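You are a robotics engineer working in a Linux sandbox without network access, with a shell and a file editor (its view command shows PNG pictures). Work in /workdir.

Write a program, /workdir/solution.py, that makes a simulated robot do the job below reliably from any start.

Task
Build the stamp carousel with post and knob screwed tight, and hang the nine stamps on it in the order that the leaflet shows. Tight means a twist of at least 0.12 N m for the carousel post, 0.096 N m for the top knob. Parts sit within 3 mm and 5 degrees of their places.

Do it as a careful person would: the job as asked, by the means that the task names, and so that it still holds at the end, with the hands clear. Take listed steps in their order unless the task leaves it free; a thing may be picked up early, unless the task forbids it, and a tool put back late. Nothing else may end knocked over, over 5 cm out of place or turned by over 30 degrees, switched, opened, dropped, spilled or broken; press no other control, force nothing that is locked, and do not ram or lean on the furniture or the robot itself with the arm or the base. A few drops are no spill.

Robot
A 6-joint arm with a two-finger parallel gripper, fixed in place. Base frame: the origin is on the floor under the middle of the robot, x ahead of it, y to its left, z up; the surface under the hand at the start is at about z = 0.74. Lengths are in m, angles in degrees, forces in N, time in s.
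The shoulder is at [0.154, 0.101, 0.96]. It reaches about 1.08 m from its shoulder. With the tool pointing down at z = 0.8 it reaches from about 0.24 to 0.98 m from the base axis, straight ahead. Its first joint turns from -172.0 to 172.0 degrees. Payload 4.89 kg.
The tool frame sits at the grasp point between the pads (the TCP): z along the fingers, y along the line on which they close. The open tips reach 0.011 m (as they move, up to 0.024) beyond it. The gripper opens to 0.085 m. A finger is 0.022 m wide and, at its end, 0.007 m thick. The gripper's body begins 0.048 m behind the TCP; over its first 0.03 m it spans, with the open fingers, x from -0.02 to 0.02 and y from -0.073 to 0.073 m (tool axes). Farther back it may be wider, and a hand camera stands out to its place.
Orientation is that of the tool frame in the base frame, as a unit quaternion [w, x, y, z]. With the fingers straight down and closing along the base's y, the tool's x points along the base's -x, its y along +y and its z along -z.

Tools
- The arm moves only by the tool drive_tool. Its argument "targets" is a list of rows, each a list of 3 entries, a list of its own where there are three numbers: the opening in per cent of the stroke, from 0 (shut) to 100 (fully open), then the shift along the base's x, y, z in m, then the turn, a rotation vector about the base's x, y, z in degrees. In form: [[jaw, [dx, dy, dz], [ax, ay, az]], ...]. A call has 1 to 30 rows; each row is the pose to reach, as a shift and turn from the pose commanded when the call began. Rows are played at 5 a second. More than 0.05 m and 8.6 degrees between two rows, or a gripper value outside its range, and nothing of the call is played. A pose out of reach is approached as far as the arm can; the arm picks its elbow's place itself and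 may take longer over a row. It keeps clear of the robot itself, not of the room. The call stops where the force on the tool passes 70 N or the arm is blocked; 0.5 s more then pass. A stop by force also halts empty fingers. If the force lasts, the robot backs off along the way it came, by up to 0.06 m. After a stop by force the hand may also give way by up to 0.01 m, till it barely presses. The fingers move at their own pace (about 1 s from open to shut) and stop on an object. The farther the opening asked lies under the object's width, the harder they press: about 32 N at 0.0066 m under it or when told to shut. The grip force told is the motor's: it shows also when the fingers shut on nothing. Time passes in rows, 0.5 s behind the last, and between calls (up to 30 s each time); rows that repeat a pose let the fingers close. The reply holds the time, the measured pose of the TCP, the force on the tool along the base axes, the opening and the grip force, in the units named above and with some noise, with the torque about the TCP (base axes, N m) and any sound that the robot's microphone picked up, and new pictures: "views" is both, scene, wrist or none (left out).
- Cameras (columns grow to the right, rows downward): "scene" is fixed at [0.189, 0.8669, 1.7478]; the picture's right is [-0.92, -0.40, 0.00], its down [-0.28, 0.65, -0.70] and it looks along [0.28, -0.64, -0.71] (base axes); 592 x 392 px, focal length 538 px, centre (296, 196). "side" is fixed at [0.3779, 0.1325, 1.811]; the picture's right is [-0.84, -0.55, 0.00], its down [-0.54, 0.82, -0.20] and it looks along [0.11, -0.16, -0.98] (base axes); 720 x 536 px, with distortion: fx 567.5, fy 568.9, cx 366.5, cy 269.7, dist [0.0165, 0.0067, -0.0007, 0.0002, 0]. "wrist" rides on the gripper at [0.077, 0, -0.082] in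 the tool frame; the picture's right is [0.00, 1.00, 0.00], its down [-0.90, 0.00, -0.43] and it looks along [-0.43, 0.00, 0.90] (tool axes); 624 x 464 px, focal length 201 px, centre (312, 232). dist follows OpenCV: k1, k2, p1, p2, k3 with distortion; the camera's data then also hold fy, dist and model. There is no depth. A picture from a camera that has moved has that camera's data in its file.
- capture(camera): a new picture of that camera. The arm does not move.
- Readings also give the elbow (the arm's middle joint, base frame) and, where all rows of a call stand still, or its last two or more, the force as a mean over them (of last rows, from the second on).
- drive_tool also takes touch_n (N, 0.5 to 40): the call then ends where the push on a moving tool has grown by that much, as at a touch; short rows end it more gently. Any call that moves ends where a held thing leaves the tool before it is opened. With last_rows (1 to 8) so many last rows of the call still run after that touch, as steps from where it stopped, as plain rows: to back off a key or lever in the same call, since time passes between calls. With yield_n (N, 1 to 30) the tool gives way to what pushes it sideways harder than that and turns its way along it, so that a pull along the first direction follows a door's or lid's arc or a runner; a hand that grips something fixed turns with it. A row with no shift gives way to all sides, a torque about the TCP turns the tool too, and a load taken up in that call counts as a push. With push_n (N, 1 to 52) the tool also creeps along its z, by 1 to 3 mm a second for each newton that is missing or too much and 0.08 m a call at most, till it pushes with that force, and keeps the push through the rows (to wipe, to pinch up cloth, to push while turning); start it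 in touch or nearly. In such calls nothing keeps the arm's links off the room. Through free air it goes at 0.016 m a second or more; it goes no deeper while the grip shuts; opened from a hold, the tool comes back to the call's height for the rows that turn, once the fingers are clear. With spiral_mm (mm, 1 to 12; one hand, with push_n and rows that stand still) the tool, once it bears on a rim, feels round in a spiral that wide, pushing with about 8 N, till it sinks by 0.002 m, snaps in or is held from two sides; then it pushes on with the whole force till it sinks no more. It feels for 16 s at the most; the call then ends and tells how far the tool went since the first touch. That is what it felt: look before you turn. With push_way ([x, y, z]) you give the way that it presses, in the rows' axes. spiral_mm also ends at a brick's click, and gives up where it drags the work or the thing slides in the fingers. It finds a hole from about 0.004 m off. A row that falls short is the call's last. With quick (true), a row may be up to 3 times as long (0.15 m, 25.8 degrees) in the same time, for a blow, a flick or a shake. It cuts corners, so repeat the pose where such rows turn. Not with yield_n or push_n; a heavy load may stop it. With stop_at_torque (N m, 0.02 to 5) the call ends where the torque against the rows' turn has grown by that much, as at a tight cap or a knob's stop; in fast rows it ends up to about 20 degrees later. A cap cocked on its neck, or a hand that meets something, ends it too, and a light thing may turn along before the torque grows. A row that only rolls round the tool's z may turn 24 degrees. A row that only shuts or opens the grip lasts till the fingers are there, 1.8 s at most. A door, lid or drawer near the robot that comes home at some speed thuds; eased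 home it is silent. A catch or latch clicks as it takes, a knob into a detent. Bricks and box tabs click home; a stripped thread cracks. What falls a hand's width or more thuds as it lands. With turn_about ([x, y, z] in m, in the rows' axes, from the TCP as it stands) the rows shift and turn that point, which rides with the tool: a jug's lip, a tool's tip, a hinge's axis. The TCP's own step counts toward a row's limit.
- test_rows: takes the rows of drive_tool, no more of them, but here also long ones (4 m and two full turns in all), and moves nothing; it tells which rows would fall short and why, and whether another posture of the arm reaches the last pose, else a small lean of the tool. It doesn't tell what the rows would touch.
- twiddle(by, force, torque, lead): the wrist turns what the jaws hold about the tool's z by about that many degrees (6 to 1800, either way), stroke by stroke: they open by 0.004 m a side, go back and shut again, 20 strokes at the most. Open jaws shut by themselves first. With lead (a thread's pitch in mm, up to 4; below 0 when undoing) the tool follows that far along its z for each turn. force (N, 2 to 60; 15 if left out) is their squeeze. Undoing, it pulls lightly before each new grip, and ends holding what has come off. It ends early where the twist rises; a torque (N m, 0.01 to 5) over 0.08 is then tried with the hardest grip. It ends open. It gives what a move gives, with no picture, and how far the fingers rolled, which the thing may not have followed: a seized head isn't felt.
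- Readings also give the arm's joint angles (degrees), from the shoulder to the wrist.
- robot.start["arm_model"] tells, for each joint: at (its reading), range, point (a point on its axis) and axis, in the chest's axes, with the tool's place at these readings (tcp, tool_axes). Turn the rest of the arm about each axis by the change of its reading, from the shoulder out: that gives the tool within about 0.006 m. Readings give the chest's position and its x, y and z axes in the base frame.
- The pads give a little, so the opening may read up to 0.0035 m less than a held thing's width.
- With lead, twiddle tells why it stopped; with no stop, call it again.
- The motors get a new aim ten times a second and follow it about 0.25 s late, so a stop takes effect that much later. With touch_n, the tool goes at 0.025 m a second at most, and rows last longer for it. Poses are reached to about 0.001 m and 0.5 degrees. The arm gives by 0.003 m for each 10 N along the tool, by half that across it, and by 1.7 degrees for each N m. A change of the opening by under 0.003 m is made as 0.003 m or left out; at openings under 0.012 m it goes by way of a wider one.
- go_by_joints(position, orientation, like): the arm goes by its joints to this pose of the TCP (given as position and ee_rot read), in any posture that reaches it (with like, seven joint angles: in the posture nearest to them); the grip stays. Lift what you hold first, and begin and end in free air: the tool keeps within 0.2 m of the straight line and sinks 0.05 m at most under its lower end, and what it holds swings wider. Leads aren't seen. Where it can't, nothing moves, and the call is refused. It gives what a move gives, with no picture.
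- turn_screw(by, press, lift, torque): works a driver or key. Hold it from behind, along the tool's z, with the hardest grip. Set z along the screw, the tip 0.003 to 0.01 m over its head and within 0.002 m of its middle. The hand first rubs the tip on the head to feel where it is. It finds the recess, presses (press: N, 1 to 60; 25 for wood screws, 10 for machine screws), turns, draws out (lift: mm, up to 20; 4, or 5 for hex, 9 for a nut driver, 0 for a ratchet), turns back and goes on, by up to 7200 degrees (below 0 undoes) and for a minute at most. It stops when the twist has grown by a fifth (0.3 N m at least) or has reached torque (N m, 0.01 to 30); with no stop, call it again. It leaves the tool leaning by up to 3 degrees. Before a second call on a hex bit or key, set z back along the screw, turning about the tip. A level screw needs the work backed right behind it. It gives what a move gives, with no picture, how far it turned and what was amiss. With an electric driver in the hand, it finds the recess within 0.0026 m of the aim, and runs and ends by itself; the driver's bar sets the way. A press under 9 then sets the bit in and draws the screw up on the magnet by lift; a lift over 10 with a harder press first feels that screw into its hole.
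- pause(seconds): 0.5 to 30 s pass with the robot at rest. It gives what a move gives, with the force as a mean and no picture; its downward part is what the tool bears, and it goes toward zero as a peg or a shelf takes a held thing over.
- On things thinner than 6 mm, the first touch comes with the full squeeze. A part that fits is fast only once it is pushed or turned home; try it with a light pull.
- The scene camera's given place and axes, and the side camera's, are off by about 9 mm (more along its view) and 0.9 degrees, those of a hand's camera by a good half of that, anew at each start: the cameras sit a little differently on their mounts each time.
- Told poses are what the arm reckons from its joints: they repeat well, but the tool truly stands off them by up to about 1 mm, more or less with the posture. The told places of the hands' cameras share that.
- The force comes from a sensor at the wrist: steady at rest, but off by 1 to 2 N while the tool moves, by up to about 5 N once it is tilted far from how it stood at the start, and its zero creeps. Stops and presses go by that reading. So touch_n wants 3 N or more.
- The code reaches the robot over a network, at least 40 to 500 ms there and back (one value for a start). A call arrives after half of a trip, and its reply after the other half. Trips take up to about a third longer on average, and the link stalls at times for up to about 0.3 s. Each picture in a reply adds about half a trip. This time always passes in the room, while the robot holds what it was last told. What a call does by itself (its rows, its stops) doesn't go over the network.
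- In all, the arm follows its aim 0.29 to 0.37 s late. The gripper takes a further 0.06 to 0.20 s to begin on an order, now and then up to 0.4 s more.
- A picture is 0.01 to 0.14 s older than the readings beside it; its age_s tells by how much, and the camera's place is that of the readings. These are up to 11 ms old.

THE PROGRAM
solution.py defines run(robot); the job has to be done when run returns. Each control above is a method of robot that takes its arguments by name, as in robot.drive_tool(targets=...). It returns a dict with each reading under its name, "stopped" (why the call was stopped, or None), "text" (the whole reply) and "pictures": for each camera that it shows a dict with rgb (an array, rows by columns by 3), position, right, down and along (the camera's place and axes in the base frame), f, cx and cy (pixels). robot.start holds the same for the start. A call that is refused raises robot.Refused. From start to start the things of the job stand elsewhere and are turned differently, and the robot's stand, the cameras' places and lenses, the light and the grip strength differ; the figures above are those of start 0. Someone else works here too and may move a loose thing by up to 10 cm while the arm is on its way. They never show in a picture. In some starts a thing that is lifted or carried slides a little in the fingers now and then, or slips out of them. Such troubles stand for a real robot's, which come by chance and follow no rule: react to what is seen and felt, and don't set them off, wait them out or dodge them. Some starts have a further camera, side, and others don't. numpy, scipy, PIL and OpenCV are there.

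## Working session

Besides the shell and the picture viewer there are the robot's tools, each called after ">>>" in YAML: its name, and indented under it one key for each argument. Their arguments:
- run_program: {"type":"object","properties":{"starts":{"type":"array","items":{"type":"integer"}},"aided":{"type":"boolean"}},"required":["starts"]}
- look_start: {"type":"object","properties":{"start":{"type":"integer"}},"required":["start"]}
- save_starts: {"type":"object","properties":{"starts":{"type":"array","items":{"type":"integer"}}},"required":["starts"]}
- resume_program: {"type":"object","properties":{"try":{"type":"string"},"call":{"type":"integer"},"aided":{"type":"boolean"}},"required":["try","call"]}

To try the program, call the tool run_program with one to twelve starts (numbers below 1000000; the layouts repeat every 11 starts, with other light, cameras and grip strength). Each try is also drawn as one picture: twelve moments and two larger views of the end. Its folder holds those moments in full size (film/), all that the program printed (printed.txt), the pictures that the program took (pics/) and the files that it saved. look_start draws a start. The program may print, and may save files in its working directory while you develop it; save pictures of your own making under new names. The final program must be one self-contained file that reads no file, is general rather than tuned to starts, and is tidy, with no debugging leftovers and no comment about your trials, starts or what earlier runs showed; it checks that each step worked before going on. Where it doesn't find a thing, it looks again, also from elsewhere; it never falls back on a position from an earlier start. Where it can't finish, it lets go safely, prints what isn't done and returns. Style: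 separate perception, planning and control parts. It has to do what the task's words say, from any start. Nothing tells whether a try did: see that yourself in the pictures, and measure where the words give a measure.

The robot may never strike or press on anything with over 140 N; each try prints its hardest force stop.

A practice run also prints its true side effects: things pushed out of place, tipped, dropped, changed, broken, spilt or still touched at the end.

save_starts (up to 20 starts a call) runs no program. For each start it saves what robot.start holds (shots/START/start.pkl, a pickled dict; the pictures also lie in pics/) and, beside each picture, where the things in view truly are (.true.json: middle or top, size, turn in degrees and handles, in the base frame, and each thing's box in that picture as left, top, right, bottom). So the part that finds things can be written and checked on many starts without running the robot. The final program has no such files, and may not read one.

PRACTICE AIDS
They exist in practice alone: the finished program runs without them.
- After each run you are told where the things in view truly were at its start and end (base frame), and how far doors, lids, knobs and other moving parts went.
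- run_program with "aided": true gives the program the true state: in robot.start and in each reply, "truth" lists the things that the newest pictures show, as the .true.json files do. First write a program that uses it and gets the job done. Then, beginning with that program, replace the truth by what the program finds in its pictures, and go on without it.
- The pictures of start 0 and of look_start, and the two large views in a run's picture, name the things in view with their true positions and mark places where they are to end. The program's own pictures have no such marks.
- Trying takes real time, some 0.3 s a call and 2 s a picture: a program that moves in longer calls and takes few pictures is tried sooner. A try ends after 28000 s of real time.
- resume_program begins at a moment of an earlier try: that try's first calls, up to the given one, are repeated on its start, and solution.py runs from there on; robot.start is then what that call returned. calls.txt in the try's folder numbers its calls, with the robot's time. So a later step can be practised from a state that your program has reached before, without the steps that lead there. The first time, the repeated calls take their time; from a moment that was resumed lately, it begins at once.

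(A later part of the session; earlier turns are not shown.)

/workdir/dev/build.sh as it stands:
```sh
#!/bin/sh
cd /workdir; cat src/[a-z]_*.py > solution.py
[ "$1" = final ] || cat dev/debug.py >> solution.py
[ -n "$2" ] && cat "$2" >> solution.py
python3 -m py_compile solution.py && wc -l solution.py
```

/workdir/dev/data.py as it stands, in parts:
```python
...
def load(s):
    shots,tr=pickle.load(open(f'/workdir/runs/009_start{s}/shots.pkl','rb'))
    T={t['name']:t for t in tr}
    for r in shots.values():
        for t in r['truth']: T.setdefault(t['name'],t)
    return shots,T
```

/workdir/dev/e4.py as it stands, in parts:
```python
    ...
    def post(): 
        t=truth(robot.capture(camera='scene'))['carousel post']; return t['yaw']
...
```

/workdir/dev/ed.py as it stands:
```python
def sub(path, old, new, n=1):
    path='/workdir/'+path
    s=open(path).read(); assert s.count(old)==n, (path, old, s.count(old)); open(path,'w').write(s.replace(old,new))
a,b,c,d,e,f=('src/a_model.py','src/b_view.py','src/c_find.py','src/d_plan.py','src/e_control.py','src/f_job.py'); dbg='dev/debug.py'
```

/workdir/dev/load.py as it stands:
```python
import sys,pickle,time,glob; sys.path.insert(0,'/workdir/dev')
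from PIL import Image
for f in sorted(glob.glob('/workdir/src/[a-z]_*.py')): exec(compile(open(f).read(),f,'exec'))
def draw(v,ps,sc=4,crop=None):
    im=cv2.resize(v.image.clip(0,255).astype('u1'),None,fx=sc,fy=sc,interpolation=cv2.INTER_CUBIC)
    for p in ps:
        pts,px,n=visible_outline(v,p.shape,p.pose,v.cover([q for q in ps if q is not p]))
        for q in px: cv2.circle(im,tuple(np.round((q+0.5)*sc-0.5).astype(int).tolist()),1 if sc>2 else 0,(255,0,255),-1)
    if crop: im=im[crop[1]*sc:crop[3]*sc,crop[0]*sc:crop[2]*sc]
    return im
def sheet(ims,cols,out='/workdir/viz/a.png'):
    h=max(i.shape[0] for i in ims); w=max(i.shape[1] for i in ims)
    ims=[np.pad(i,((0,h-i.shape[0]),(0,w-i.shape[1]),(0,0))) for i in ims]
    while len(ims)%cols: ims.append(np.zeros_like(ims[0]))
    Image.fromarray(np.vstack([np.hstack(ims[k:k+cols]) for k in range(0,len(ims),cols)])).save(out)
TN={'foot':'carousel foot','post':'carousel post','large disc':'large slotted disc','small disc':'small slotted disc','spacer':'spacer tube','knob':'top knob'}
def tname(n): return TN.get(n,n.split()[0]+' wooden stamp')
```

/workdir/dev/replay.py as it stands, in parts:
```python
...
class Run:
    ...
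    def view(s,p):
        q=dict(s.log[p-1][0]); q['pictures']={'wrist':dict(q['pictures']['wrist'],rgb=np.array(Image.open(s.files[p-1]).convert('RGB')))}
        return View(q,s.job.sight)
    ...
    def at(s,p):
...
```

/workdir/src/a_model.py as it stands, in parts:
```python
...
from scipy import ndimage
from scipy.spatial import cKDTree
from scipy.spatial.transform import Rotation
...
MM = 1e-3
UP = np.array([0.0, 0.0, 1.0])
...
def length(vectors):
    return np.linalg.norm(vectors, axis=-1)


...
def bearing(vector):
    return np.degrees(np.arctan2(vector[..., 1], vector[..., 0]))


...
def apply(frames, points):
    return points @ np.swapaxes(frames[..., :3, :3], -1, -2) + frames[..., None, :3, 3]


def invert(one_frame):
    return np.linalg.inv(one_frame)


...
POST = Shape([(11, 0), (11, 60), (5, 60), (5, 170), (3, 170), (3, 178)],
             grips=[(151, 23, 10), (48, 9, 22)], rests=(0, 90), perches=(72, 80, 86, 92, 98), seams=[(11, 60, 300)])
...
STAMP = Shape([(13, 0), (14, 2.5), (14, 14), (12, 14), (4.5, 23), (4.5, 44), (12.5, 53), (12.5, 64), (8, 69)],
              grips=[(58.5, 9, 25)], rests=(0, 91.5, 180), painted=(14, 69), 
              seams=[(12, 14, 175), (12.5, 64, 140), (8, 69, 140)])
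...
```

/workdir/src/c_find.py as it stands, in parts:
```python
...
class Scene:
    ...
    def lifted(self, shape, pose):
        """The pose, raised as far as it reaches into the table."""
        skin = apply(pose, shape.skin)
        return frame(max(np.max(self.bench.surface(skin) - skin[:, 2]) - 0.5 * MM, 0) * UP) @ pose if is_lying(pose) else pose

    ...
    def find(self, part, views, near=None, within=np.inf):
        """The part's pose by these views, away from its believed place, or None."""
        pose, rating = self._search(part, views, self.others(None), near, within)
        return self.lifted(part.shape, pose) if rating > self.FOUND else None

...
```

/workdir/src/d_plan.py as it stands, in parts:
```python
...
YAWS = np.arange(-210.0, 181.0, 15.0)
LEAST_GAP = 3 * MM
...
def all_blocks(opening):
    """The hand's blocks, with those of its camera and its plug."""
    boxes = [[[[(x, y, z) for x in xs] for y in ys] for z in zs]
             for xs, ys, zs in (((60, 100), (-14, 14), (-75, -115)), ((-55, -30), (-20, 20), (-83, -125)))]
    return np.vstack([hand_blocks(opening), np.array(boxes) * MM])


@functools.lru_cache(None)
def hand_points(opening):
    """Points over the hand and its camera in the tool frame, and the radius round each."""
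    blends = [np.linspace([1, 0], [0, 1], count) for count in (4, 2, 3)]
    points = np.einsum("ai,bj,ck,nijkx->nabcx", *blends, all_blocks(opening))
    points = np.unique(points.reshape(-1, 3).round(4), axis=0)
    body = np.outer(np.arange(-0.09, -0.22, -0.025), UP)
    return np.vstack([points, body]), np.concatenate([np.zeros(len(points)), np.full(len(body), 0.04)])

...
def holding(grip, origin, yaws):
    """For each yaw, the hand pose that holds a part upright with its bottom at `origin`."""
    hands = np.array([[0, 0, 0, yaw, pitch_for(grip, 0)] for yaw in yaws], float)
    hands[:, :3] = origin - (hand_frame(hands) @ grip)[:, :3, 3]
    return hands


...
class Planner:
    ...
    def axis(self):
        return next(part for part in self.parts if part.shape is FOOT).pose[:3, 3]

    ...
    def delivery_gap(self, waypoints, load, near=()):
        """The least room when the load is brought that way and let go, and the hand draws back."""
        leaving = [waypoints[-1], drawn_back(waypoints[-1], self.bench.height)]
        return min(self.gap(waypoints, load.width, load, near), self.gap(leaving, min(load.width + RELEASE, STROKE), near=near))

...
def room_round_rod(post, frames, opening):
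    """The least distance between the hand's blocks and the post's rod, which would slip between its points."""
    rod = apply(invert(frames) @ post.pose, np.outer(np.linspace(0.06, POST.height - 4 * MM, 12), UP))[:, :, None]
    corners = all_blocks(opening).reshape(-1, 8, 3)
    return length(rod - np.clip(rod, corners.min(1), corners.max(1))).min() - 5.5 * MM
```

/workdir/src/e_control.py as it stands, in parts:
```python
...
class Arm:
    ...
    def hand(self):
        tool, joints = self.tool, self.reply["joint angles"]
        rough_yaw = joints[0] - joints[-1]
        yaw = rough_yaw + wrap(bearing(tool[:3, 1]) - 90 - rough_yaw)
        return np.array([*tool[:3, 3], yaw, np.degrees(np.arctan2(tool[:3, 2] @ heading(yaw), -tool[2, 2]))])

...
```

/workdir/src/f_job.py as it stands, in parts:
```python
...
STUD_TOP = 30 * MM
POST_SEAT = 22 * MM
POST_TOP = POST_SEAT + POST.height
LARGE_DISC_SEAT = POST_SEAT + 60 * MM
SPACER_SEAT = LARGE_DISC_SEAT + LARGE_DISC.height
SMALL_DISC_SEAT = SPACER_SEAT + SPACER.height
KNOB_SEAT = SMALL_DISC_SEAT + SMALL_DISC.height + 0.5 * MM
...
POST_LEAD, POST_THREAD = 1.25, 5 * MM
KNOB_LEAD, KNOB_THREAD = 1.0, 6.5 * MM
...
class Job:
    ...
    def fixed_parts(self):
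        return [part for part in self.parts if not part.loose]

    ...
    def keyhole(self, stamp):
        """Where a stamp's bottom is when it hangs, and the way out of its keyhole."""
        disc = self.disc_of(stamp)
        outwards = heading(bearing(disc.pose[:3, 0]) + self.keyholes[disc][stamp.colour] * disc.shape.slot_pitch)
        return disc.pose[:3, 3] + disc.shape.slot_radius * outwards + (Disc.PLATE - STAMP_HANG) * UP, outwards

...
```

```bash
cd /workdir && cat > /tmp/e.py <<'EOF'
exec(open('/workdir/dev/ed.py').read())
sub(d,'''    rod = apply(invert(frames) @ post.pose, np.outer(np.linspace(0.06, POST.height - 4 * MM, 12), UP))[:, :, None]
    corners = all_blocks(opening).reshape(-1, 8, 3)
    return length(rod - np.clip(rod, corners.min(1), corners.max(1))).min() - 5.5 * MM
''','''    rod = apply(invert(frames) @ post.pose, np.outer(np.linspace(0.06, POST.height - 4 * MM, 12), UP))
    return min((rod @ faces[:, :3].T + faces[:, 3]).max(-1).min() for faces in hand_faces(round(opening, 3))) - 5 * MM
''')
sub(d,'''@functools.lru_cache(None)
def hand_points''','''@functools.lru_cache(None)
def hand_faces(opening):
    """For each of the hand's blocks, the planes that bound it."""
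    return [ConvexHull(block.reshape(-1, 3)).equations for block in all_blocks(opening)]


@functools.lru_cache(None)
def hand_points''')
sub(a,'import cKDTree','import ConvexHull, cKDTree')
sub(c,'''        return self.lifted(part.shape, pose) if rating > self.FOUND else None''','''        return self.lifted(part.shape, pose) if rating > (self.FOUND if len(views) > 1 else self.SURE) else None''')
EOF
python3 /tmp/e.py; cat > dev/q2.py <<'EOF'
# offline: gaps of the fixed moves in recorded runs
exec(open('/workdir/dev/replay.py').read())
for name in sys.argv[1:]:
    r=Run(name); out=[]; seen=set()
    for p in range(1,len(r.log)+1):
        if r.log[p-1][2] and r.log[p-1][2][0] not in seen:
            j=r.at(p); load=j.arm.load; part=load.part; 
            if length(j.arm.hand[:2]-j.axis[:2])>0.14: continue
            seen.add(part.name)
            if part.shape is STAMP:
                seat,outw=j.keyhole(part); raised=seat+11.5*MM*UP-0.5*MM*outw; outside=raised+0.039*outw; facing=bearing(outw)-180
                yaws=facing+np.add.outer([-360,-180,0,180,360],[-20,-10,0,10,20]).ravel()
                ways=list(zip(*(holding(load.grip,s,yaws) for s in (outside,raised,seat))))
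            else:
                entry,seat={'post':(STUD_TOP,POST_SEAT+POST_THREAD),'large disc':(POST_TOP,LARGE_DISC_SEAT),'spacer':(POST_TOP,SPACER_SEAT),'small disc':(POST_TOP,SMALL_DISC_SEAT),'knob':(POST_TOP,KNOB_SEAT+KNOB_THREAD)}[part.name]
                yaws=YAWS; ways=list(zip(holding(load.grip,j.axis+(entry+.018)*UP,yaws),holding(load.grip,j.axis+seat*UP,yaws)))
            g=np.array([j.planner.delivery_gap(w,load,j.fixed_parts()) for w in ways])
            out.append(f"{part.name.split()[0]} {g.max()*1e3:.0f}/{(g>LEAST_GAP).sum()}")
    print(name,' '.join(out))
EOF
python3 dev/q2.py 019_start33 019_start34 019_start35 019_start37 019_start40
```

```text
019_start33 post 28/23 large 9/23 blue 8/7 green 8/7
019_start34 post 28/22 large 10/22 blue 8/7 green 8/7 yellow 8/5 orange 8/7 red 8/6 spacer 10/22 small 10/22 knob 12/22 white 8/10 teal 8/8 purple 8/10 pink 8/9
019_start35 post 28/22 large 9/22 blue 8/7 green 8/7 yellow 7/4 orange 8/7 red 8/6 spacer 10/22 small 10/22 knob 12/22 white 8/10 teal 8/8 purple 8/10 pink 8/9
019_start37 post 28/22 large 9/22 blue 8/7 green 8/7 yellow 8/6 orange 8/7 red 8/6 spacer 10/22 small 10/22 knob 12/22 white 8/10 teal 8/8 purple 8/10 pink 7/8
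019_start40 post 28/22 large 9/22 blue 8/7 green 8/7 yellow 8/6 orange 8/7 red 8/7 spacer 10/22 small 10/22 knob 12/22 white 7/10 teal 8/8 purple 9/10 pink 8/8
```

```bash
cd /workdir && sh dev/build.sh
```

```text
2230 solution.py
```

>>> run_program:
  starts: [53,54,55,56,57,58,59,60,61,62,63]
  aided: true

```text
start 53: the program did not end by itself; ended at 48 s after 19 calls; force stops 0; side effects: none; picture: runs/026_start53/film.png
truly, at the start (base frame, m): spacer tube middle [0.862, 0.042, 0.781], turned -90.0 degrees; large slotted disc middle [0.783, 0.152, 0.756], turned -90.0 degrees; red wooden stamp middle [0.632, -0.084, 0.78], turned -39.0 degrees; orange wooden stamp middle [0.638, 0.042, 0.78], turned -41.0 degrees; yellow wooden stamp middle [0.679, -0.337, 0.78], turned -101.0 degrees; green wooden stamp middle [0.627, 0.247, 0.78], turned -90.0 degrees; blue wooden stamp middle [0.871, -0.008, 0.78], turned -2.0 degrees; small slotted disc middle [0.834, -0.259, 0.756], turned 1.0 degrees; pink wooden stamp middle [0.612, 0.142, 0.78], turned 169.0 degrees; purple wooden stamp middle [0.69, -0.243, 0.78], turned -85.0 degrees; teal wooden stamp middle [0.588, 0.093, 0.78], turned 83.0 degrees; white wooden stamp middle [0.669, 0.346, 0.753], turned 3.0 degrees; carousel post middle [0.842, -0.163, 0.835], turned -90.0 degrees; top knob middle [0.889, -0.384, 0.759], turned 106.0 degrees; carousel foot middle [0.747, -0.048, 0.761], turned -90.0 degrees; green work board middle [0.737, -0.048, 0.748], turned -90.0 degrees
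truly, at the end (base frame, m): spacer tube middle [0.862, 0.042, 0.781], turned -90.0 degrees; large slotted disc middle [0.783, 0.152, 0.756], turned -90.0 degrees; red wooden stamp middle [0.632, -0.084, 0.78], turned -39.0 degrees; orange wooden stamp middle [0.638, 0.042, 0.78], turned -41.0 degrees; yellow wooden stamp middle [0.679, -0.337, 0.78], turned -101.0 degrees; green wooden stamp middle [0.627, 0.247, 0.78], turned -90.0 degrees; blue wooden stamp middle [0.871, -0.008, 0.78], turned -2.0 degrees; small slotted disc middle [0.834, -0.259, 0.756], turned 1.0 degrees; pink wooden stamp middle [0.612, 0.142, 0.78], turned 169.0 degrees; purple wooden stamp middle [0.69, -0.243, 0.78], turned -85.0 degrees; teal wooden stamp middle [0.588, 0.093, 0.78], turned 83.0 degrees; white wooden stamp middle [0.669, 0.346, 0.753], turned 3.0 degrees; carousel post middle [0.842, -0.163, 0.835], turned -90.0 degrees; top knob middle [0.889, -0.384, 0.759], turned 106.0 degrees; carousel foot middle [0.747, -0.048, 0.761], turned -90.0 degrees; green work board middle [0.737, -0.048, 0.748], turned -90.0 degrees

start 54: the program ran to its end; ended at 1570 s after 517 calls; force stops 0; side effects: none; picture: runs/026_start54/film.png
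truly, at the start (base frame, m): spacer tube middle [0.912, -0.008, 0.781], turned -90.0 degrees; large slotted disc middle [0.833, 0.102, 0.756], turned -90.0 degrees; red wooden stamp middle [0.92, -0.287, 0.78], turned -24.0 degrees; orange wooden stamp middle [0.712, 0.029, 0.78], turned -146.0 degrees; yellow wooden stamp middle [0.659, -0.301, 0.78], turned 99.0 degrees; green wooden stamp middle [0.649, 0.216, 0.78], turned -115.0 degrees; blue wooden stamp middle [0.908, -0.433, 0.78], turned -84.0 degrees; small slotted disc middle [0.784, -0.268, 0.756], turned -6.0 degrees; pink wooden stamp middle [0.668, 0.15, 0.78], turned -36.0 degrees; purple wooden stamp middle [0.688, -0.231, 0.78], turned -84.0 degrees; teal wooden stamp middle [0.672, -0.177, 0.78], turned -163.0 degrees; white wooden stamp middle [0.741, 0.234, 0.78], turned 24.0 degrees; carousel post middle [0.892, -0.213, 0.835], turned -90.0 degrees; top knob middle [0.935, -0.366, 0.759], turned -79.0 degrees
truly, at the end (base frame, m): spacer tube middle [0.797, -0.099, 0.883], turned -108.0 degrees; large slotted disc middle [0.798, -0.099, 0.838], turned -89.0 degrees; red wooden stamp middle [0.727, -0.099, 0.819], turned -115.0 degrees; orange wooden stamp middle [0.777, -0.166, 0.819], turned 168.0 degrees; yellow wooden stamp middle [0.855, -0.139, 0.819], turned 19.0 degrees; green wooden stamp middle [0.854, -0.057, 0.819], turned -170.0 degrees; blue wooden stamp middle [0.775, -0.032, 0.819], turned -115.0 degrees; small slotted disc middle [0.798, -0.099, 0.928], turned 0.0 degrees; pink wooden stamp middle [0.751, -0.099, 0.909], turned -126.0 degrees; purple wooden stamp middle [0.797, -0.145, 0.909], turned -37.0 degrees; teal wooden stamp middle [0.843, -0.099, 0.909],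 turned 151.0 degrees; white wooden stamp middle [0.798, -0.052, 0.909], turned -22.0 degrees; carousel post middle [0.798, -0.099, 0.857], turned -91.0 degrees; top knob middle [0.798, -0.099, 0.952], turned -100.0 degrees; carousel foot middle [0.798, -0.099, 0.761], turned -90.0 degrees; green work board middle [0.787, -0.098, 0.748], turned -90.0 degrees
large disc: it does not go down.
large disc: it slipped out of the fingers.
blue stamp: it slipped out of the fingers.
spacer: it slipped out of the fingers.
The carousel is built and all nine stamps hang on it.

start 55: the program ran to its end; ended at 1310 s after 404 calls; force stops 0; side effects: none; picture: runs/026_start55/film.png
truly, at the start (base frame, m): spacer tube middle [0.712, 0.092, 0.781], turned -90.0 degrees; large slotted disc middle [0.633, 0.202, 0.756], turned -90.0 degrees; red wooden stamp middle [0.557, -0.108, 0.78], turned 58.0 degrees; orange wooden stamp middle [0.497, 0.116, 0.78], turned 59.0 degrees; yellow wooden stamp middle [0.703, -0.398, 0.753], turned 177.0 degrees; green wooden stamp middle [0.494, 0.282, 0.78], turned -44.0 degrees; blue wooden stamp middle [0.44, 0.064, 0.78], turned -35.0 degrees; small slotted disc middle [0.637, -0.223, 0.756], turned -90.0 degrees; pink wooden stamp middle [0.517, 0.221, 0.78], turned 25.0 degrees; purple wooden stamp middle [0.467, -0.27, 0.78], turned -5.0 degrees; teal wooden stamp middle [0.499, -0.078, 0.78], turned -98.0 degrees; white wooden stamp middle [0.435, 0.35, 0.78], turned -32.0 degrees; carousel post middle [0.692, -0.113, 0.835], turned -90.0 degrees; top knob middle [0.653, -0.371, 0.753], turned -159.0 degrees
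truly, at the end (base frame, m): spacer tube middle [0.597, 0.002, 0.883], turned -91.0 degrees; large slotted disc middle [0.597, 0.003, 0.838], turned -17.0 degrees; red wooden stamp middle [0.527, 0.001, 0.819], turned -34.0 degrees; orange wooden stamp middle [0.577, -0.065, 0.819], turned -5.0 degrees; yellow wooden stamp middle [0.655, -0.038, 0.819], turned 69.0 degrees; green wooden stamp middle [0.653, 0.044, 0.819], turned -111.0 degrees; blue wooden stamp middle [0.574, 0.068, 0.819], turned -60.0 degrees; small slotted disc middle [0.597, 0.002, 0.928], turned -91.0 degrees; pink wooden stamp middle [0.551, 0.003, 0.909], turned -65.0 degrees; purple wooden stamp middle [0.596, -0.044, 0.909], turned 83.0 degrees; teal wooden stamp middle [0.643, 0.001, 0.909], turned -175.0 degrees; white wooden stamp middle [0.598, 0.049, 0.909], turned 13.0 degrees; carousel post middle [0.597, 0.002, 0.857], turned -75.0 degrees; top knob middle [0.597, 0.002, 0.952], turned -102.0 degrees; carousel foot middle [0.597, 0.002, 0.761], turned -90.0 degrees; green work board middle [0.587, 0.002, 0.748], turned -90.0 degrees
The carousel is built and all nine stamps hang on it.

start 56: the program did not end by itself; ended at 48 s after 19 calls; force stops 0; side effects: none; picture: runs/026_start56/film.png
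truly, at the start (base frame, m): spacer tube middle [0.812, -0.008, 0.781], turned -90.0 degrees; large slotted disc middle [0.733, 0.102, 0.756], turned -90.0 degrees; red wooden stamp middle [0.807, -0.436, 0.78], turned 59.0 degrees; orange wooden stamp middle [0.616, 0.001, 0.78], turned -39.0 degrees; yellow wooden stamp middle [0.618, -0.217, 0.78], turned -64.0 degrees; green wooden stamp middle [0.577, 0.197, 0.78], turned -90.0 degrees; blue wooden stamp middle [0.543, -0.211, 0.78], turned -96.0 degrees; small slotted disc middle [0.737, -0.323, 0.756], turned -90.0 degrees; pink wooden stamp middle [0.597, 0.139, 0.78], turned 31.0 degrees; purple wooden stamp middle [0.831, -0.316, 0.78], turned 2.0 degrees; teal wooden stamp middle [0.602, -0.1, 0.78], turned 74.0 degrees; white wooden stamp middle [0.536, 0.145, 0.78], turned 61.0 degrees; carousel post middle [0.792, -0.213, 0.835], turned -90.0 degrees; top knob middle [0.747, -0.431, 0.759], turned 116.0 degrees; carousel foot middle [0.697, -0.098, 0.761], turned -90.0 degrees; green work board middle [0.687, -0.098, 0.748], turned -90.0 degrees
truly, at the end (base frame, m): spacer tube middle [0.812, -0.008, 0.781], turned -90.0 degrees; large slotted disc middle [0.733, 0.102, 0.756], turned -90.0 degrees; red wooden stamp middle [0.807, -0.436, 0.78], turned 59.0 degrees; orange wooden stamp middle [0.616, 0.001, 0.78], turned -39.0 degrees; yellow wooden stamp middle [0.618, -0.217, 0.78], turned -64.0 degrees; green wooden stamp middle [0.577, 0.197, 0.78], turned -90.0 degrees; blue wooden stamp middle [0.543, -0.211, 0.78], turned -96.0 degrees; small slotted disc middle [0.737, -0.323, 0.756], turned -90.0 degrees; pink wooden stamp middle [0.597, 0.139, 0.78], turned 31.0 degrees; purple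 wooden stamp middle [0.831, -0.316, 0.78], turned 2.0 degrees; teal wooden stamp middle [0.602, -0.1, 0.78], turned 74.0 degrees; white wooden stamp middle [0.536, 0.145, 0.78], turned 61.0 degrees; carousel post middle [0.792, -0.213, 0.835], turned -90.0 degrees; top knob middle [0.747, -0.431, 0.759], turned 116.0 degrees; carousel foot middle [0.697, -0.098, 0.761], turned -90.0 degrees; green work board middle [0.687, -0.098, 0.748], turned -90.0 degrees

start 57: the program did not end by itself; ended at 43 s after 19 calls; force stops 0; side effects: none; picture: runs/026_start57/film.png
truly, at the start (base frame, m): spacer tube middle [0.58, -0.012, 0.781], turned -80.0 degrees; large slotted disc middle [0.683, 0.102, 0.756], turned -90.0 degrees; red wooden stamp middle [0.485, -0.336, 0.78], turned 100.0 degrees; orange wooden stamp middle [0.511, 0.013, 0.78], turned -4.0 degrees; yellow wooden stamp middle [0.595, -0.269, 0.78], turned -22.0 degrees; green wooden stamp middle [0.527, 0.197, 0.78], turned -90.0 degrees; blue wooden stamp middle [0.791, -0.271, 0.78], turned 59.0 degrees; small slotted disc middle [0.687, -0.323, 0.756], turned -90.0 degrees; pink wooden stamp middle [0.517, 0.073, 0.78], turned -160.0 degrees; purple wooden stamp middle [0.56, -0.339, 0.78], turned 15.0 degrees; teal wooden stamp middle [0.519, -0.215, 0.78], turned 156.0 degrees; white wooden stamp middle [0.604, 0.243, 0.78], turned -177.0 degrees; carousel post middle [0.742, -0.213, 0.835], turned -90.0 degrees; top knob middle [0.773, -0.098, 0.759], turned 154.0 degrees; carousel foot middle [0.647, -0.098, 0.761], turned -90.0 degrees; green work board middle [0.637, -0.098, 0.748], turned -90.0 degrees
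truly, at the end (base frame, m): spacer tube middle [0.58, -0.012, 0.781], turned -80.0 degrees; large slotted disc middle [0.683, 0.102, 0.756], turned -90.0 degrees; red wooden stamp middle [0.485, -0.336, 0.78], turned 100.0 degrees; orange wooden stamp middle [0.511, 0.013, 0.78], turned -4.0 degrees; yellow wooden stamp middle [0.595, -0.269, 0.78], turned -22.0 degrees; green wooden stamp middle [0.527, 0.197, 0.78], turned -90.0 degrees; blue wooden stamp middle [0.791, -0.271, 0.78], turned 59.0 degrees; small slotted disc middle [0.687, -0.323, 0.756], turned -90.0 degrees; pink wooden stamp middle [0.517, 0.073, 0.78], turned -160.0 degrees; purple wooden stamp middle [0.56, -0.339, 0.78], turned 15.0 degrees; teal wooden stamp middle [0.519, -0.215, 0.78], turned 156.0 degrees; white wooden stamp middle [0.604, 0.243, 0.78], turned -177.0 degrees; carousel post middle [0.742, -0.213, 0.835], turned -90.0 degrees; top knob middle [0.773, -0.098, 0.759], turned 154.0 degrees; carousel foot middle [0.647, -0.098, 0.761], turned -90.0 degrees; green work board middle [0.637, -0.098, 0.748], turned -90.0 degrees

start 58: the program ran to its end; ended at 1265 s after 387 calls; force stops 0; side effects: none; picture: runs/026_start58/film.png
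truly, at the start (base frame, m): spacer tube middle [0.641, 0.104, 0.781], turned -158.0 degrees; large slotted disc middle [0.792, 0.217, 0.756], turned -138.0 degrees; red wooden stamp middle [0.885, -0.119, 0.78], turned 111.0 degrees; orange wooden stamp middle [0.647, 0.054, 0.78], turned 149.0 degrees; yellow wooden stamp middle [0.65, -0.115, 0.78], turned 109.0 degrees; green wooden stamp middle [0.602, 0.247, 0.78], turned 176.0 degrees; blue wooden stamp middle [0.595, -0.17, 0.78], turned 168.0 degrees; small slotted disc middle [0.704, -0.216, 0.756], turned -12.0 degrees; pink wooden stamp middle [0.593, 0.145, 0.78], turned -137.0 degrees; purple wooden stamp middle [0.732, -0.336, 0.78], turned 155.0 degrees; teal wooden stamp middle [0.6, -0.291, 0.78], turned -134.0 degrees; white wooden stamp middle [0.6, 0.295, 0.78], turned 92.0 degrees; carousel post middle [0.842, -0.163, 0.835], turned -90.0 degrees; top knob middle [0.881, -0.32, 0.759], turned 14.0 degrees
truly, at the end (base frame, m): spacer tube middle [0.746, -0.049, 0.883], turned -128.0 degrees; large slotted disc middle [0.747, -0.049, 0.838], turned -90.0 degrees; red wooden stamp middle [0.677, -0.049, 0.819], turned 124.0 degrees; orange wooden stamp middle [0.725, -0.116, 0.819], turned 86.0 degrees; yellow wooden stamp middle [0.803, -0.09, 0.819], turned 26.0 degrees; green wooden stamp middle [0.803, -0.008, 0.819], turned 108.0 degrees; blue wooden stamp middle [0.725, 0.017, 0.819], turned 78.0 degrees; small slotted disc middle [0.747, -0.049, 0.928], turned -1.0 degrees; pink wooden stamp middle [0.701, -0.048, 0.909], turned 131.0 degrees; purple wooden stamp middle [0.746, -0.096, 0.909], turned -115.0 degrees; teal wooden stamp middle [0.793, -0.049, 0.909], turned 145.0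 degrees; white wooden stamp middle [0.747, -0.002, 0.909], turned 46.0 degrees; carousel post middle [0.747, -0.049, 0.857], turned -76.0 degrees; top knob middle [0.747, -0.049, 0.952], turned 18.0 degrees; carousel foot middle [0.747, -0.049, 0.761], turned -91.0 degrees; green work board middle [0.737, -0.048, 0.748], turned -90.0 degrees
knob: the fingers did not close on it.
The carousel is built and all nine stamps hang on it.

start 59: the program ran to its end; ended at 1153 s after 372 calls; force stops 0; side effects: none; picture: runs/026_start59/film.png
truly, at the start (base frame, m): spacer tube middle [0.523, 0.273, 0.781], turned -42.0 degrees; large slotted disc middle [0.683, 0.252, 0.756], turned -90.0 degrees; red wooden stamp middle [0.486, -0.06, 0.78], turned -114.0 degrees; orange wooden stamp middle [0.537, 0.217, 0.78], turned -90.0 degrees; yellow wooden stamp middle [0.57, -0.045, 0.78], turned -117.0 degrees; green wooden stamp middle [0.527, 0.347, 0.78], turned -90.0 degrees; blue wooden stamp middle [0.759, 0.088, 0.78], turned -79.0 degrees; small slotted disc middle [0.648, -0.271, 0.756], turned -60.0 degrees; pink wooden stamp middle [0.515, 0.128, 0.78], turned 33.0 degrees; purple wooden stamp middle [0.523, -0.291, 0.78], turned -137.0 degrees; teal wooden stamp middle [0.493, 0.037, 0.78], turned -169.0 degrees; white wooden stamp middle [0.622, 0.393, 0.78], turned 165.0 degrees; carousel post middle [0.742, -0.063, 0.835], turned -90.0 degrees; top knob middle [0.781, -0.32, 0.753], turned 66.0 degrees; carousel foot middle [0.647, 0.052, 0.761], turned -90.0 degrees; green work board middle [0.637, 0.052, 0.748], turned -90.0 degrees
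truly, at the end (base frame, m): spacer tube middle [0.646, 0.052, 0.883], turned -28.0 degrees; large slotted disc middle [0.647, 0.053, 0.838], turned -18.0 degrees; red wooden stamp middle [0.577, 0.052, 0.819], turned -177.0 degrees; orange wooden stamp middle [0.626, -0.014, 0.819], turned -151.0 degrees; yellow wooden stamp middle [0.704, 0.012, 0.819], turned 149.0 degrees; green wooden stamp middle [0.704, 0.094, 0.819], turned -157.0 degrees; blue wooden stamp middle [0.625, 0.119, 0.819], turned -14.0 degrees; small slotted disc middle [0.647, 0.052, 0.928], turned -90.0 degrees; pink wooden stamp middle [0.601, 0.052, 0.909], turned 61.0 degrees; purple wooden stamp middle [0.647, 0.006, 0.909], turned 134.0 degrees; teal wooden stamp middle [0.693, 0.052, 0.909], turned -169.0 degrees; white wooden stamp middle [0.647, 0.098, 0.909], turned 120.0 degrees; carousel post middle [0.647, 0.052, 0.857], turned -90.0 degrees; top knob middle [0.647, 0.052, 0.952], turned 131.0 degrees; carousel foot middle [0.647, 0.052, 0.761], turned -90.0 degrees; green work board middle [0.637, 0.052, 0.748], turned -90.0 degrees
The carousel is built and all nine stamps hang on it.

start 60: the program ran to its end; ended at 1308 s after 412 calls; force stops 0; side effects: none; picture: runs/026_start60/film.png
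truly, at the start (base frame, m): spacer tube middle [0.494, 0.1, 0.781], turned -139.0 degrees; large slotted disc middle [0.683, 0.152, 0.756], turned -90.0 degrees; red wooden stamp middle [0.487, -0.226, 0.78], turned -72.0 degrees; orange wooden stamp middle [0.524, 0.156, 0.78], turned -94.0 degrees; yellow wooden stamp middle [0.664, -0.45, 0.753], turned 11.0 degrees; green wooden stamp middle [0.563, 0.266, 0.78], turned 167.0 degrees; blue wooden stamp middle [0.545, 0.001, 0.78], turned 26.0 degrees; small slotted disc middle [0.524, -0.39, 0.756], turned 46.0 degrees; pink wooden stamp middle [0.552, 0.066, 0.78], turned 52.0 degrees; purple wooden stamp middle [0.784, -0.31, 0.78], turned -105.0 degrees; teal wooden stamp middle [0.772, -0.116, 0.78], turned -92.0 degrees; white wooden stamp middle [0.695, 0.29, 0.78], turned -65.0 degrees; carousel post middle [0.742, -0.163, 0.835], turned -90.0 degrees; top knob middle [0.543, -0.167, 0.759], turned 90.0 degrees
truly, at the end (base frame, m): spacer tube middle [0.647, -0.047, 0.883], turned -127.0 degrees; large slotted disc middle [0.646, -0.047, 0.838], turned 125.0 degrees; red wooden stamp middle [0.576, -0.046, 0.819], turned -150.0 degrees; orange wooden stamp middle [0.623, -0.112, 0.819], turned -162.0 degrees; yellow wooden stamp middle [0.702, -0.088, 0.819], turned 159.0 degrees; green wooden stamp middle [0.703, -0.006, 0.819], turned 94.0 degrees; blue wooden stamp middle [0.625, 0.02, 0.819], turned -30.0 degrees; small slotted disc middle [0.647, -0.047, 0.928], turned 89.0 degrees; pink wooden stamp middle [0.6, -0.047, 0.909], turned 99.0 degrees; purple wooden stamp middle [0.646, -0.093, 0.909], turned 165.0 degrees; teal wooden stamp middle [0.693, -0.048, 0.909], turned 130.0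 degrees; white wooden stamp middle [0.647, -0.001, 0.909], turned -155.0 degrees; carousel post middle [0.647, -0.047, 0.857], turned -89.0 degrees; top knob middle [0.647, -0.047, 0.952], turned 1.0 degrees; carousel foot middle [0.647, -0.047, 0.761], turned -91.0 degrees; green work board middle [0.637, -0.048, 0.748], turned -90.0 degrees
The carousel is built and all nine stamps hang on it.

start 61: the program ran to its end; ended at 1278 s after 422 calls; force stops 0; side effects: none; picture: runs/026_start61/film.png
truly, at the start (base frame, m): spacer tube middle [0.862, 0.042, 0.781], turned -90.0 degrees; large slotted disc middle [0.817, 0.19, 0.756], turned -4.0 degrees; red wooden stamp middle [0.662, -0.151, 0.78], turned -149.0 degrees; orange wooden stamp middle [0.61, 0.172, 0.78], turned 23.0 degrees; yellow wooden stamp middle [0.862, -0.11, 0.78], turned -36.0 degrees; green wooden stamp middle [0.818, 0.06, 0.78], turned -113.0 degrees; blue wooden stamp middle [0.658, -0.257, 0.78], turned 59.0 degrees; small slotted disc middle [0.787, -0.273, 0.756], turned -90.0 degrees; pink wooden stamp middle [0.658, 0.198, 0.78], turned -2.0 degrees; purple wooden stamp middle [0.586, -0.334, 0.78], turned 71.0 degrees; teal wooden stamp middle [0.65, -0.01, 0.78], turned -158.0 degrees; white wooden stamp middle [0.695, 0.27, 0.78], turned -90.0 degrees; carousel post middle [0.842, -0.163, 0.835], turned -90.0 degrees; top knob middle [0.874, -0.393, 0.759], turned -145.0 degrees
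truly, at the end (base frame, m): spacer tube middle [0.746, -0.048, 0.883], turned -91.0 degrees; large slotted disc middle [0.748, -0.047, 0.838], turned -90.0 degrees; red wooden stamp middle [0.677, -0.047, 0.819], turned 148.0 degrees; orange wooden stamp middle [0.725, -0.114, 0.819], turned -71.0 degrees; yellow wooden stamp middle [0.803, -0.088, 0.819], turned 131.0 degrees; green wooden stamp middle [0.803, -0.006, 0.819], turned -109.0 degrees; blue wooden stamp middle [0.725, 0.02, 0.819], turned 95.0 degrees; small slotted disc middle [0.746, -0.047, 0.928], turned -91.0 degrees; pink wooden stamp middle [0.7, -0.046, 0.909], turned -94.0 degrees; purple wooden stamp middle [0.745, -0.094, 0.909], turned 160.0 degrees; teal wooden stamp middle [0.793, -0.049, 0.909], turned 81.0 degrees; white wooden stamp middle [0.748, -0.001, 0.909], turned -137.0 degrees; carousel post middle [0.747, -0.047, 0.857], turned -94.0 degrees; top knob middle [0.747, -0.047, 0.952], turned -158.0 degrees; carousel foot middle [0.747, -0.047, 0.761], turned -91.0 degrees; green work board middle [0.737, -0.048, 0.748], turned -90.0 degrees
post: it slipped out of the fingers.
blue stamp: it slipped out of the fingers.
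The carousel is built and all nine stamps hang on it.

start 62: the program ran to its end; ended at 1397 s after 462 calls; force stops 0; side effects: none; picture: runs/026_start62/film.png
truly, at the start (base frame, m): spacer tube middle [0.854, 0.139, 0.781], turned -171.0 degrees; large slotted disc middle [0.788, 0.31, 0.756], turned -71.0 degrees; red wooden stamp middle [0.836, -0.349, 0.753], turned -170.0 degrees; orange wooden stamp middle [0.597, 0.202, 0.78], turned -36.0 degrees; yellow wooden stamp middle [0.632, -0.086, 0.78], turned 116.0 degrees; green wooden stamp middle [0.627, 0.347, 0.78], turned -90.0 degrees; blue wooden stamp middle [0.72, -0.353, 0.753], turned -177.0 degrees; small slotted disc middle [0.749, -0.201, 0.756], turned -6.0 degrees; pink wooden stamp middle [0.631, 0.269, 0.78], turned -114.0 degrees; purple wooden stamp middle [0.656, -0.343, 0.753], turned -2.0 degrees; teal wooden stamp middle [0.619, 0.045, 0.78], turned -98.0 degrees; white wooden stamp middle [0.625, 0.111, 0.78], turned 32.0 degrees; carousel post middle [0.842, -0.063, 0.835], turned -90.0 degrees; top knob middle [0.867, 0.03, 0.759], turned -21.0 degrees; carousel foot middle [0.747, 0.052, 0.761], turned -90.0 degrees; green work board middle [0.737, 0.052, 0.748], turned -90.0 degrees
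truly, at the end (base frame, m): spacer tube middle [0.747, 0.052, 0.883], turned -127.0 degrees; large slotted disc middle [0.748, 0.053, 0.838], turned -19.0 degrees; red wooden stamp middle [0.677, 0.054, 0.819], turned 165.0 degrees; orange wooden stamp middle [0.724, -0.014, 0.819], turned -100.0 degrees; yellow wooden stamp middle [0.803, 0.01, 0.819], turned 33.0 degrees; green wooden stamp middle [0.805, 0.092, 0.819], turned -142.0 degrees; blue wooden stamp middle [0.727, 0.119, 0.819], turned -150.0 degrees; small slotted disc middle [0.747, 0.052, 0.928], turned -2.0 degrees; pink wooden stamp middle [0.7, 0.054, 0.909], turned -25.0 degrees; purple wooden stamp middle [0.745, 0.006, 0.909], turned -15.0 degrees; teal wooden stamp middle [0.793, 0.05, 0.909], turned -84.0 degrees; white wooden stamp middle [0.748, 0.098, 0.909], turned -29.0 degrees; carousel post middle [0.747, 0.052, 0.857], turned -90.0 degrees; top knob middle [0.747, 0.052, 0.952], turned 5.0 degrees; carousel foot middle [0.747, 0.052, 0.761], turned -90.0 degrees; green work board middle [0.737, 0.052, 0.748], turned -90.0 degrees
The carousel is built and all nine stamps hang on it.

start 63: the program ran to its end; ended at 1351 s after 379 calls; force stops 0; side effects: none; picture: runs/026_start63/film.png
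truly, at the start (base frame, m): spacer tube middle [0.862, 0.042, 0.781], turned -90.0 degrees; large slotted disc middle [0.783, 0.152, 0.756], turned -90.0 degrees; red wooden stamp middle [0.591, -0.169, 0.78], turned 169.0 degrees; orange wooden stamp middle [0.608, 0.051, 0.78], turned -60.0 degrees; yellow wooden stamp middle [0.679, -0.184, 0.78], turned 149.0 degrees; green wooden stamp middle [0.657, 0.079, 0.78], turned 104.0 degrees; blue wooden stamp middle [0.597, -0.002, 0.78], turned -146.0 degrees; small slotted disc middle [0.787, -0.273, 0.756], turned -90.0 degrees; pink wooden stamp middle [0.663, 0.132, 0.78], turned 73.0 degrees; purple wooden stamp middle [0.844, -0.451, 0.753], turned 6.0 degrees; teal wooden stamp middle [0.885, -0.179, 0.78], turned -29.0 degrees; white wooden stamp middle [0.81, 0.354, 0.753], turned -179.0 degrees; carousel post middle [0.842, -0.163, 0.835], turned -90.0 degrees; top knob middle [0.639, -0.378, 0.759], turned 106.0 degrees; carousel foot middle [0.747, -0.048, 0.761], turned -90.0 degrees; green work board middle [0.737, -0.048, 0.748], turned -90.0 degrees
truly, at the end (base frame, m): spacer tube middle [0.748, -0.048, 0.883], turned -106.0 degrees; large slotted disc middle [0.749, -0.047, 0.838], turned -90.0 degrees; red wooden stamp middle [0.679, -0.047, 0.819], turned 104.0 degrees; orange wooden stamp middle [0.726, -0.114, 0.819], turned -139.0 degrees; yellow wooden stamp middle [0.805, -0.089, 0.819], turned 50.0 degrees; green wooden stamp middle [0.805, -0.007, 0.819], turned 19.0 degrees; blue wooden stamp middle [0.727, 0.019, 0.819], turned 4.0 degrees; small slotted disc middle [0.748, -0.048, 0.928], turned -89.0 degrees; pink wooden stamp middle [0.702, -0.048, 0.909], turned -14.0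 degrees; purple wooden stamp middle [0.748, -0.094, 0.909], turned -80.0 degrees; teal wooden stamp middle [0.794, -0.047, 0.909], turned -149.0 degrees; white wooden stamp middle [0.747, -0.002, 0.909], turned -74.0 degrees; carousel post middle [0.748, -0.048, 0.857], turned -93.0 degrees; top knob middle [0.748, -0.048, 0.952], turned 105.0 degrees; carousel foot middle [0.748, -0.048, 0.761], turned -92.0 degrees; green work board middle [0.737, -0.048, 0.748], turned -90.0 degrees
white stamp: it slipped out of the fingers.
The carousel is built and all nine stamps hang on it.
```

```bash
cd /workdir; for s in 53 56 57; do echo == $s; ls runs/026_start$s; tail -5 runs/026_start$s/log.txt | cut -c1-200; cat runs/026_start$s/printed.txt | tail; tail -3 runs/026_start$s/calls.txt | cut -c1-200; done; free -m; cat /sys/fs/cgroup/memory.max /sys/fs/cgroup/memory.events /sys/fs/cgroup/memory.peak 2>/dev/null; dmesg 2>/dev/null | tail -5
```

```text
== 53
calls.txt
film
film.png
log.txt
pics
printed.txt
solution.py
  47.8 c19 p9  find teal stamp 9 1.75 [0.5884, 0.0943, 0.7805] lean 0.0 ERR [0.4, 1.3, 0.5] tilt 0 yaw 83.0
  47.8 c19 p9  find purple stamp 9 1.89 [0.6901, -0.2415, 0.7805] lean 0.0 ERR [0.1, 1.5, 0.5] tilt 0 yaw -85.0
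  47.8 c19 p9  find pink stamp 9 1.82 [0.6124, 0.1432, 0.7805] lean 0.0 ERR [0.4, 1.2, 0.5] tilt 0 yaw 169.0
  47.8 c19 p9  find spacer 9 1.71 [0.8621, 0.043, 0.781] lean 0.0 ERR [0.1, 1.0, 0.0] tilt 0 yaw -90.0
  47.8 c19 p9  find knob 9 1.91 [0.8889, -0.3826, 0.759] lean 0.0 ERR [-0.1, 1.4, 0.0] tilt 0 yaw 106.0
17 42.1 s drive_tool
18 46.5 s drive_tool
19 47.8 s drive_tool
== 56
calls.txt
film
film.png
log.txt
pics
printed.txt
solution.py
  48.0 c19 p9  find teal stamp 9 1.83 [0.6013, -0.1007, 0.7805] lean 0.0 ERR [-0.7, -0.7, 0.5] tilt 0 yaw 74.0
  48.0 c19 p9  find purple stamp 9 1.74 [0.83, -0.3166, 0.7805] lean 0.0 ERR [-1.0, -0.6, 0.5] tilt 0 yaw 2.0
  48.0 c19 p9  find pink stamp 9 1.85 [0.5965, 0.1382, 0.7805] lean 0.0 ERR [-0.5, -0.8, 0.5] tilt 0 yaw 31.0
  48.0 c19 p9  find spacer 9 1.79 [0.8116, -0.0086, 0.781] lean 0.0 ERR [-0.4, -0.6, 0.0] tilt 0 yaw -90.0
  48.0 c19 p9  find knob 9 1.89 [0.7463, -0.4319, 0.759] lean 0.0 ERR [-0.7, -0.9, 0.0] tilt 0 yaw 116.0
17 42.2 s drive_tool
18 46.7 s drive_tool
19 48.0 s drive_tool
== 57
calls.txt
film
film.png
log.txt
pics
printed.txt
solution.py
  42.5 c19 p9  find teal stamp 9 1.70 [0.5188, -0.2152, 0.7801] lean 0.0 ERR [-0.2, -0.2, 0.1] tilt 0 yaw 156.0
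  42.5 c19 p9  find purple stamp 9 1.78 [0.5598, -0.3389, 0.7801] lean 0.0 ERR [-0.2, 0.1, 0.1] tilt 0 yaw 15.0
  42.5 c19 p9  find pink stamp 9 1.78 [0.5166, 0.0727, 0.7801] lean 0.0 ERR [-0.4, -0.3, 0.1] tilt 0 yaw -160.0
  42.5 c19 p9  find spacer 9 1.79 [0.5794, -0.0122, 0.7806] lean 0.0 ERR [-0.6, -0.2, -0.4] tilt 0 yaw -80.0
  42.5 c19 p9  find knob 9 1.88 [0.7724, -0.0983, 0.7586] lean 0.0 ERR [-0.6, -0.3, -0.4] tilt 0 yaw 154.0
17 37.4 s drive_tool
18 41.6 s drive_tool
19 42.5 s drive_tool
               total        used        free      shared  buff/cache   available
Mem:            3984         342        3420          13         449        3642
Swap:              0           0           0
```

```bash
cd /workdir && cat > dev/q3.py <<'EOF'
import resource,tracemalloc
exec(open('/workdir/dev/replay.py').read())
def rss(): return resource.getrusage(resource.RUSAGE_SELF).ru_maxrss//1024
print('import',rss())
r=Run(sys.argv[1]); j=r.at(9); views=[r.view(p) for p in range(1,10)]
print('views',rss())
j.scene.upset=len(sys.argv)>2
if j.scene.upset: j.scene.SURE=3
tracemalloc.start()
for part in j.parts:
    if part.loose: part.pose=None
for part in j.parts:
    if part.loose:
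        tracemalloc.reset_peak(); t=time.process_time()
        part.pose=j.scene.find(part,views); print(part.name,'%.1f s'%(time.process_time()-t),[x>>20 for x in tracemalloc.get_traced_memory()],rss())
EOF
python3 dev/q3.py 026_start55
```

```text
import 84
views 128
large disc 1.2 s [9, 54] 185
small disc 0.9 s [9, 54] 185
blue stamp 2.6 s [19, 71] 201
green stamp 3.4 s [29, 102] 233
yellow stamp 3.2 s [39, 84] 233
orange stamp 3.1 s [49, 103] 236
red stamp 3.0 s [59, 106] 240
white stamp 4.9 s [59, 218] 360
teal stamp 2.8 s [69, 114] 360
purple stamp 2.7 s [79, 152] 360
pink stamp 2.5 s [89, 158] 360
spacer 2.7 s [99, 261] 408
knob 6.6 s [99, 261] 408
post 6.3 s [135, 473] 687
```

```bash
cd /workdir && python3 dev/chk.py 026 2>&1 | tail -3; sed -n 140,240p src/b_view.py
```

```text
    log,*_=pickle.load(open(d+'/log.pkl','rb')); T={}
                       ~~~~^^^^^^^^^^^^^^^^^^^
FileNotFoundError: [Errno 2] No such file or directory: '/workdir/runs/026_start53/log.pkl'
            if ((piece - camera[:3, 3]) @ camera[:3, 2]).min() > 0.01:
                self.paint(canvas, piece, piece[..., 2].max())
        for block in hand_blocks(self.opening):
            self.paint(canvas, apply(self.tool, block), OUT_OF_SIGHT)
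        canvas[[0, 1, -2, -1]] = canvas[:, [0, 1, -2, -1]] = OUT_OF_SIGHT
        return cv2.dilate(canvas, np.ones((3, 3)))

    def steps(self, pixels, normals, reach):
        """Offsets along each normal, and how sharply the colour changes at each."""
        offsets = np.arange(-reach - 1.0, reach + 1.1, 0.5)
        line = (pixels[:, None] + offsets[:, None] * normals[:, None]).astype(np.float32)
        colours = cv2.remap(self.image, line[..., 0], line[..., 1], cv2.INTER_CUBIC)
        return offsets[1:-1], length(colours[:, 2:] - colours[:, :-2])

    def nearest_edges(self, pixels, normals, reach):
        """Offset of the clearest edge near each pixel along its normal, and the edge's strength."""
        offsets, steps = self.steps(pixels, normals, reach)
        left, here, right = steps[:, :-2], steps[:, 1:-1], steps[:, 2:]
        offsets = offsets[1:-1]
        peaks = np.where((here >= left) & (here > right), here, 0)
        pick = np.arange(len(pixels)), np.argmax(np.minimum(peaks, 30) / (1 + (offsets / reach) ** 2), 1)
        bend = np.minimum(left[pick] - 2 * here[pick] + right[pick], -1e-6)
        return offsets[pick[1]] + 0.25 * np.clip((left[pick] - right[pick]) / bend, -2, 2), peaks[pick]


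def tool_frame(reply):
    w, x, y, z = reply["ee_rot"]
    return rigid(reply["position"], Rotation.from_quat([x, y, z, w]).as_rotvec(degrees=True))


def sample(image, pixels):
    columns = np.clip(np.round(pixels[..., 0]), 0, image.shape[1] - 1).astype(int)
    rows = np.clip(np.round(pixels[..., 1]), 0, image.shape[0] - 1).astype(int)
    return image[rows, columns]


def visible_outline(view, shape, pose, cover):
    """The shape's unhidden edge points in its own frame, their pixels and their normals."""
    eye = apply(invert(pose), view.eye[None])[0]
    points, outward = shape.outline(eye)
    if type(shape) is Shape:
        pixels, normals = edge_pixels(view, pose, points, outward)
        outer = sample(view.silhouette(shape, pose), pixels + 2 * normals) == 0
        points, outward = (np.vstack([a[outer], b]) for a, b in zip((points, outward), shape.inner_edges(eye)))
    pixels, normals = edge_pixels(view, pose, points, outward)
    hidden_below = np.maximum(sample(cover, pixels - 1.5 * normals), sample(cover, pixels + 1.5 * normals))
    free = hidden_below < apply(pose, points)[:, 2] + 4 * MM
    return points[free], pixels[free], normals[free]


def edge_pixels(view, pose, points, outward):
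    """Pixels of edge points and the edges' normals in the picture."""
    seen = invert(view.camera) @ pose
    points, outward = apply(seen, points), outward @ seen[:3, :3].T
    return view.pixels(points), unit(outward[:, :2])


def edge_match(view, cover, shape, poses, way=(0, 1)):
    """For poses that differ little, how well the outline lies on edges, above all those across a way in the picture."""
    points, _, normals = visible_outline(view, shape, poses[len(poses) // 2], cover)
    across = normals[:, [0, 0, 1]] * normals[:, [0, 1, 1]] * [1, 2, 1]
    steps = np.sqrt(np.abs((sample(view.slopes, view.project(apply(poses, points))) * across).sum(-1)))
    weights = 0.2 + (normals @ way) ** 2
    return 2 * (steps / (steps + CLEAR_EDGE)) @ weights / (weights.sum() + 3)


def fit_edges(arrange, start, spread, reaches):
    """Adjusts parameters until the outlines that they give lie on the pictures' edges.

    arrange(parameters) lists (view, cover, shape, pose). Returns the parameters and the share
    of the outlines that found an edge.
    """
    start, spread = np.array(start, float), np.array(spread, float)
    scaled, support = np.zeros(len(start)), 0.0
    for reach in reaches:
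        matches = []
        for view, cover, shape, pose in arrange(start + scaled * spread):
            points, pixels, normals = visible_outline(view, shape, pose, cover)
            offsets, strengths = view.nearest_edges(pixels, normals, reach) if len(points) else np.zeros((2, 0))
            weights = np.clip(strengths / CLEAR_EDGE - 0.3, 0, 1)
            matches.append((points, pixels + offsets[:, None] * normals, normals, weights))

        def misses(trial):
            return np.concatenate([
                ((view.project(apply(pose, points)) - found) * normals).sum(1)
                for (view, _, _, pose), (points, found, normals, _) in zip(arrange(start + trial * spread), matches)])

        weights = np.concatenate([match[3] for match in matches])
        if weights.sum() < 8:
            return start, 0.0
        miss = misses(scaled)
        slopes = np.stack([(misses(scaled + 0.01 * step) - miss) / 0.01 for step in np.eye(len(start))], 1)
        change = np.zeros(len(start))
        for _ in range(8):
            trust = weights / (1 + ((miss + slopes @ change) / (0.25 * reach)) ** 2)
            normal_matrix = slopes.T @ (trust[:, None] * slopes) + np.eye(len(start))
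            change = -np.linalg.solve(normal_matrix, slopes.T @ (trust * miss) + scaled)
        scaled = scaled + change
        support = np.mean(weights * (np.abs(miss + slopes @ change) < 1.0))
    return start + scaled * spread, support
```

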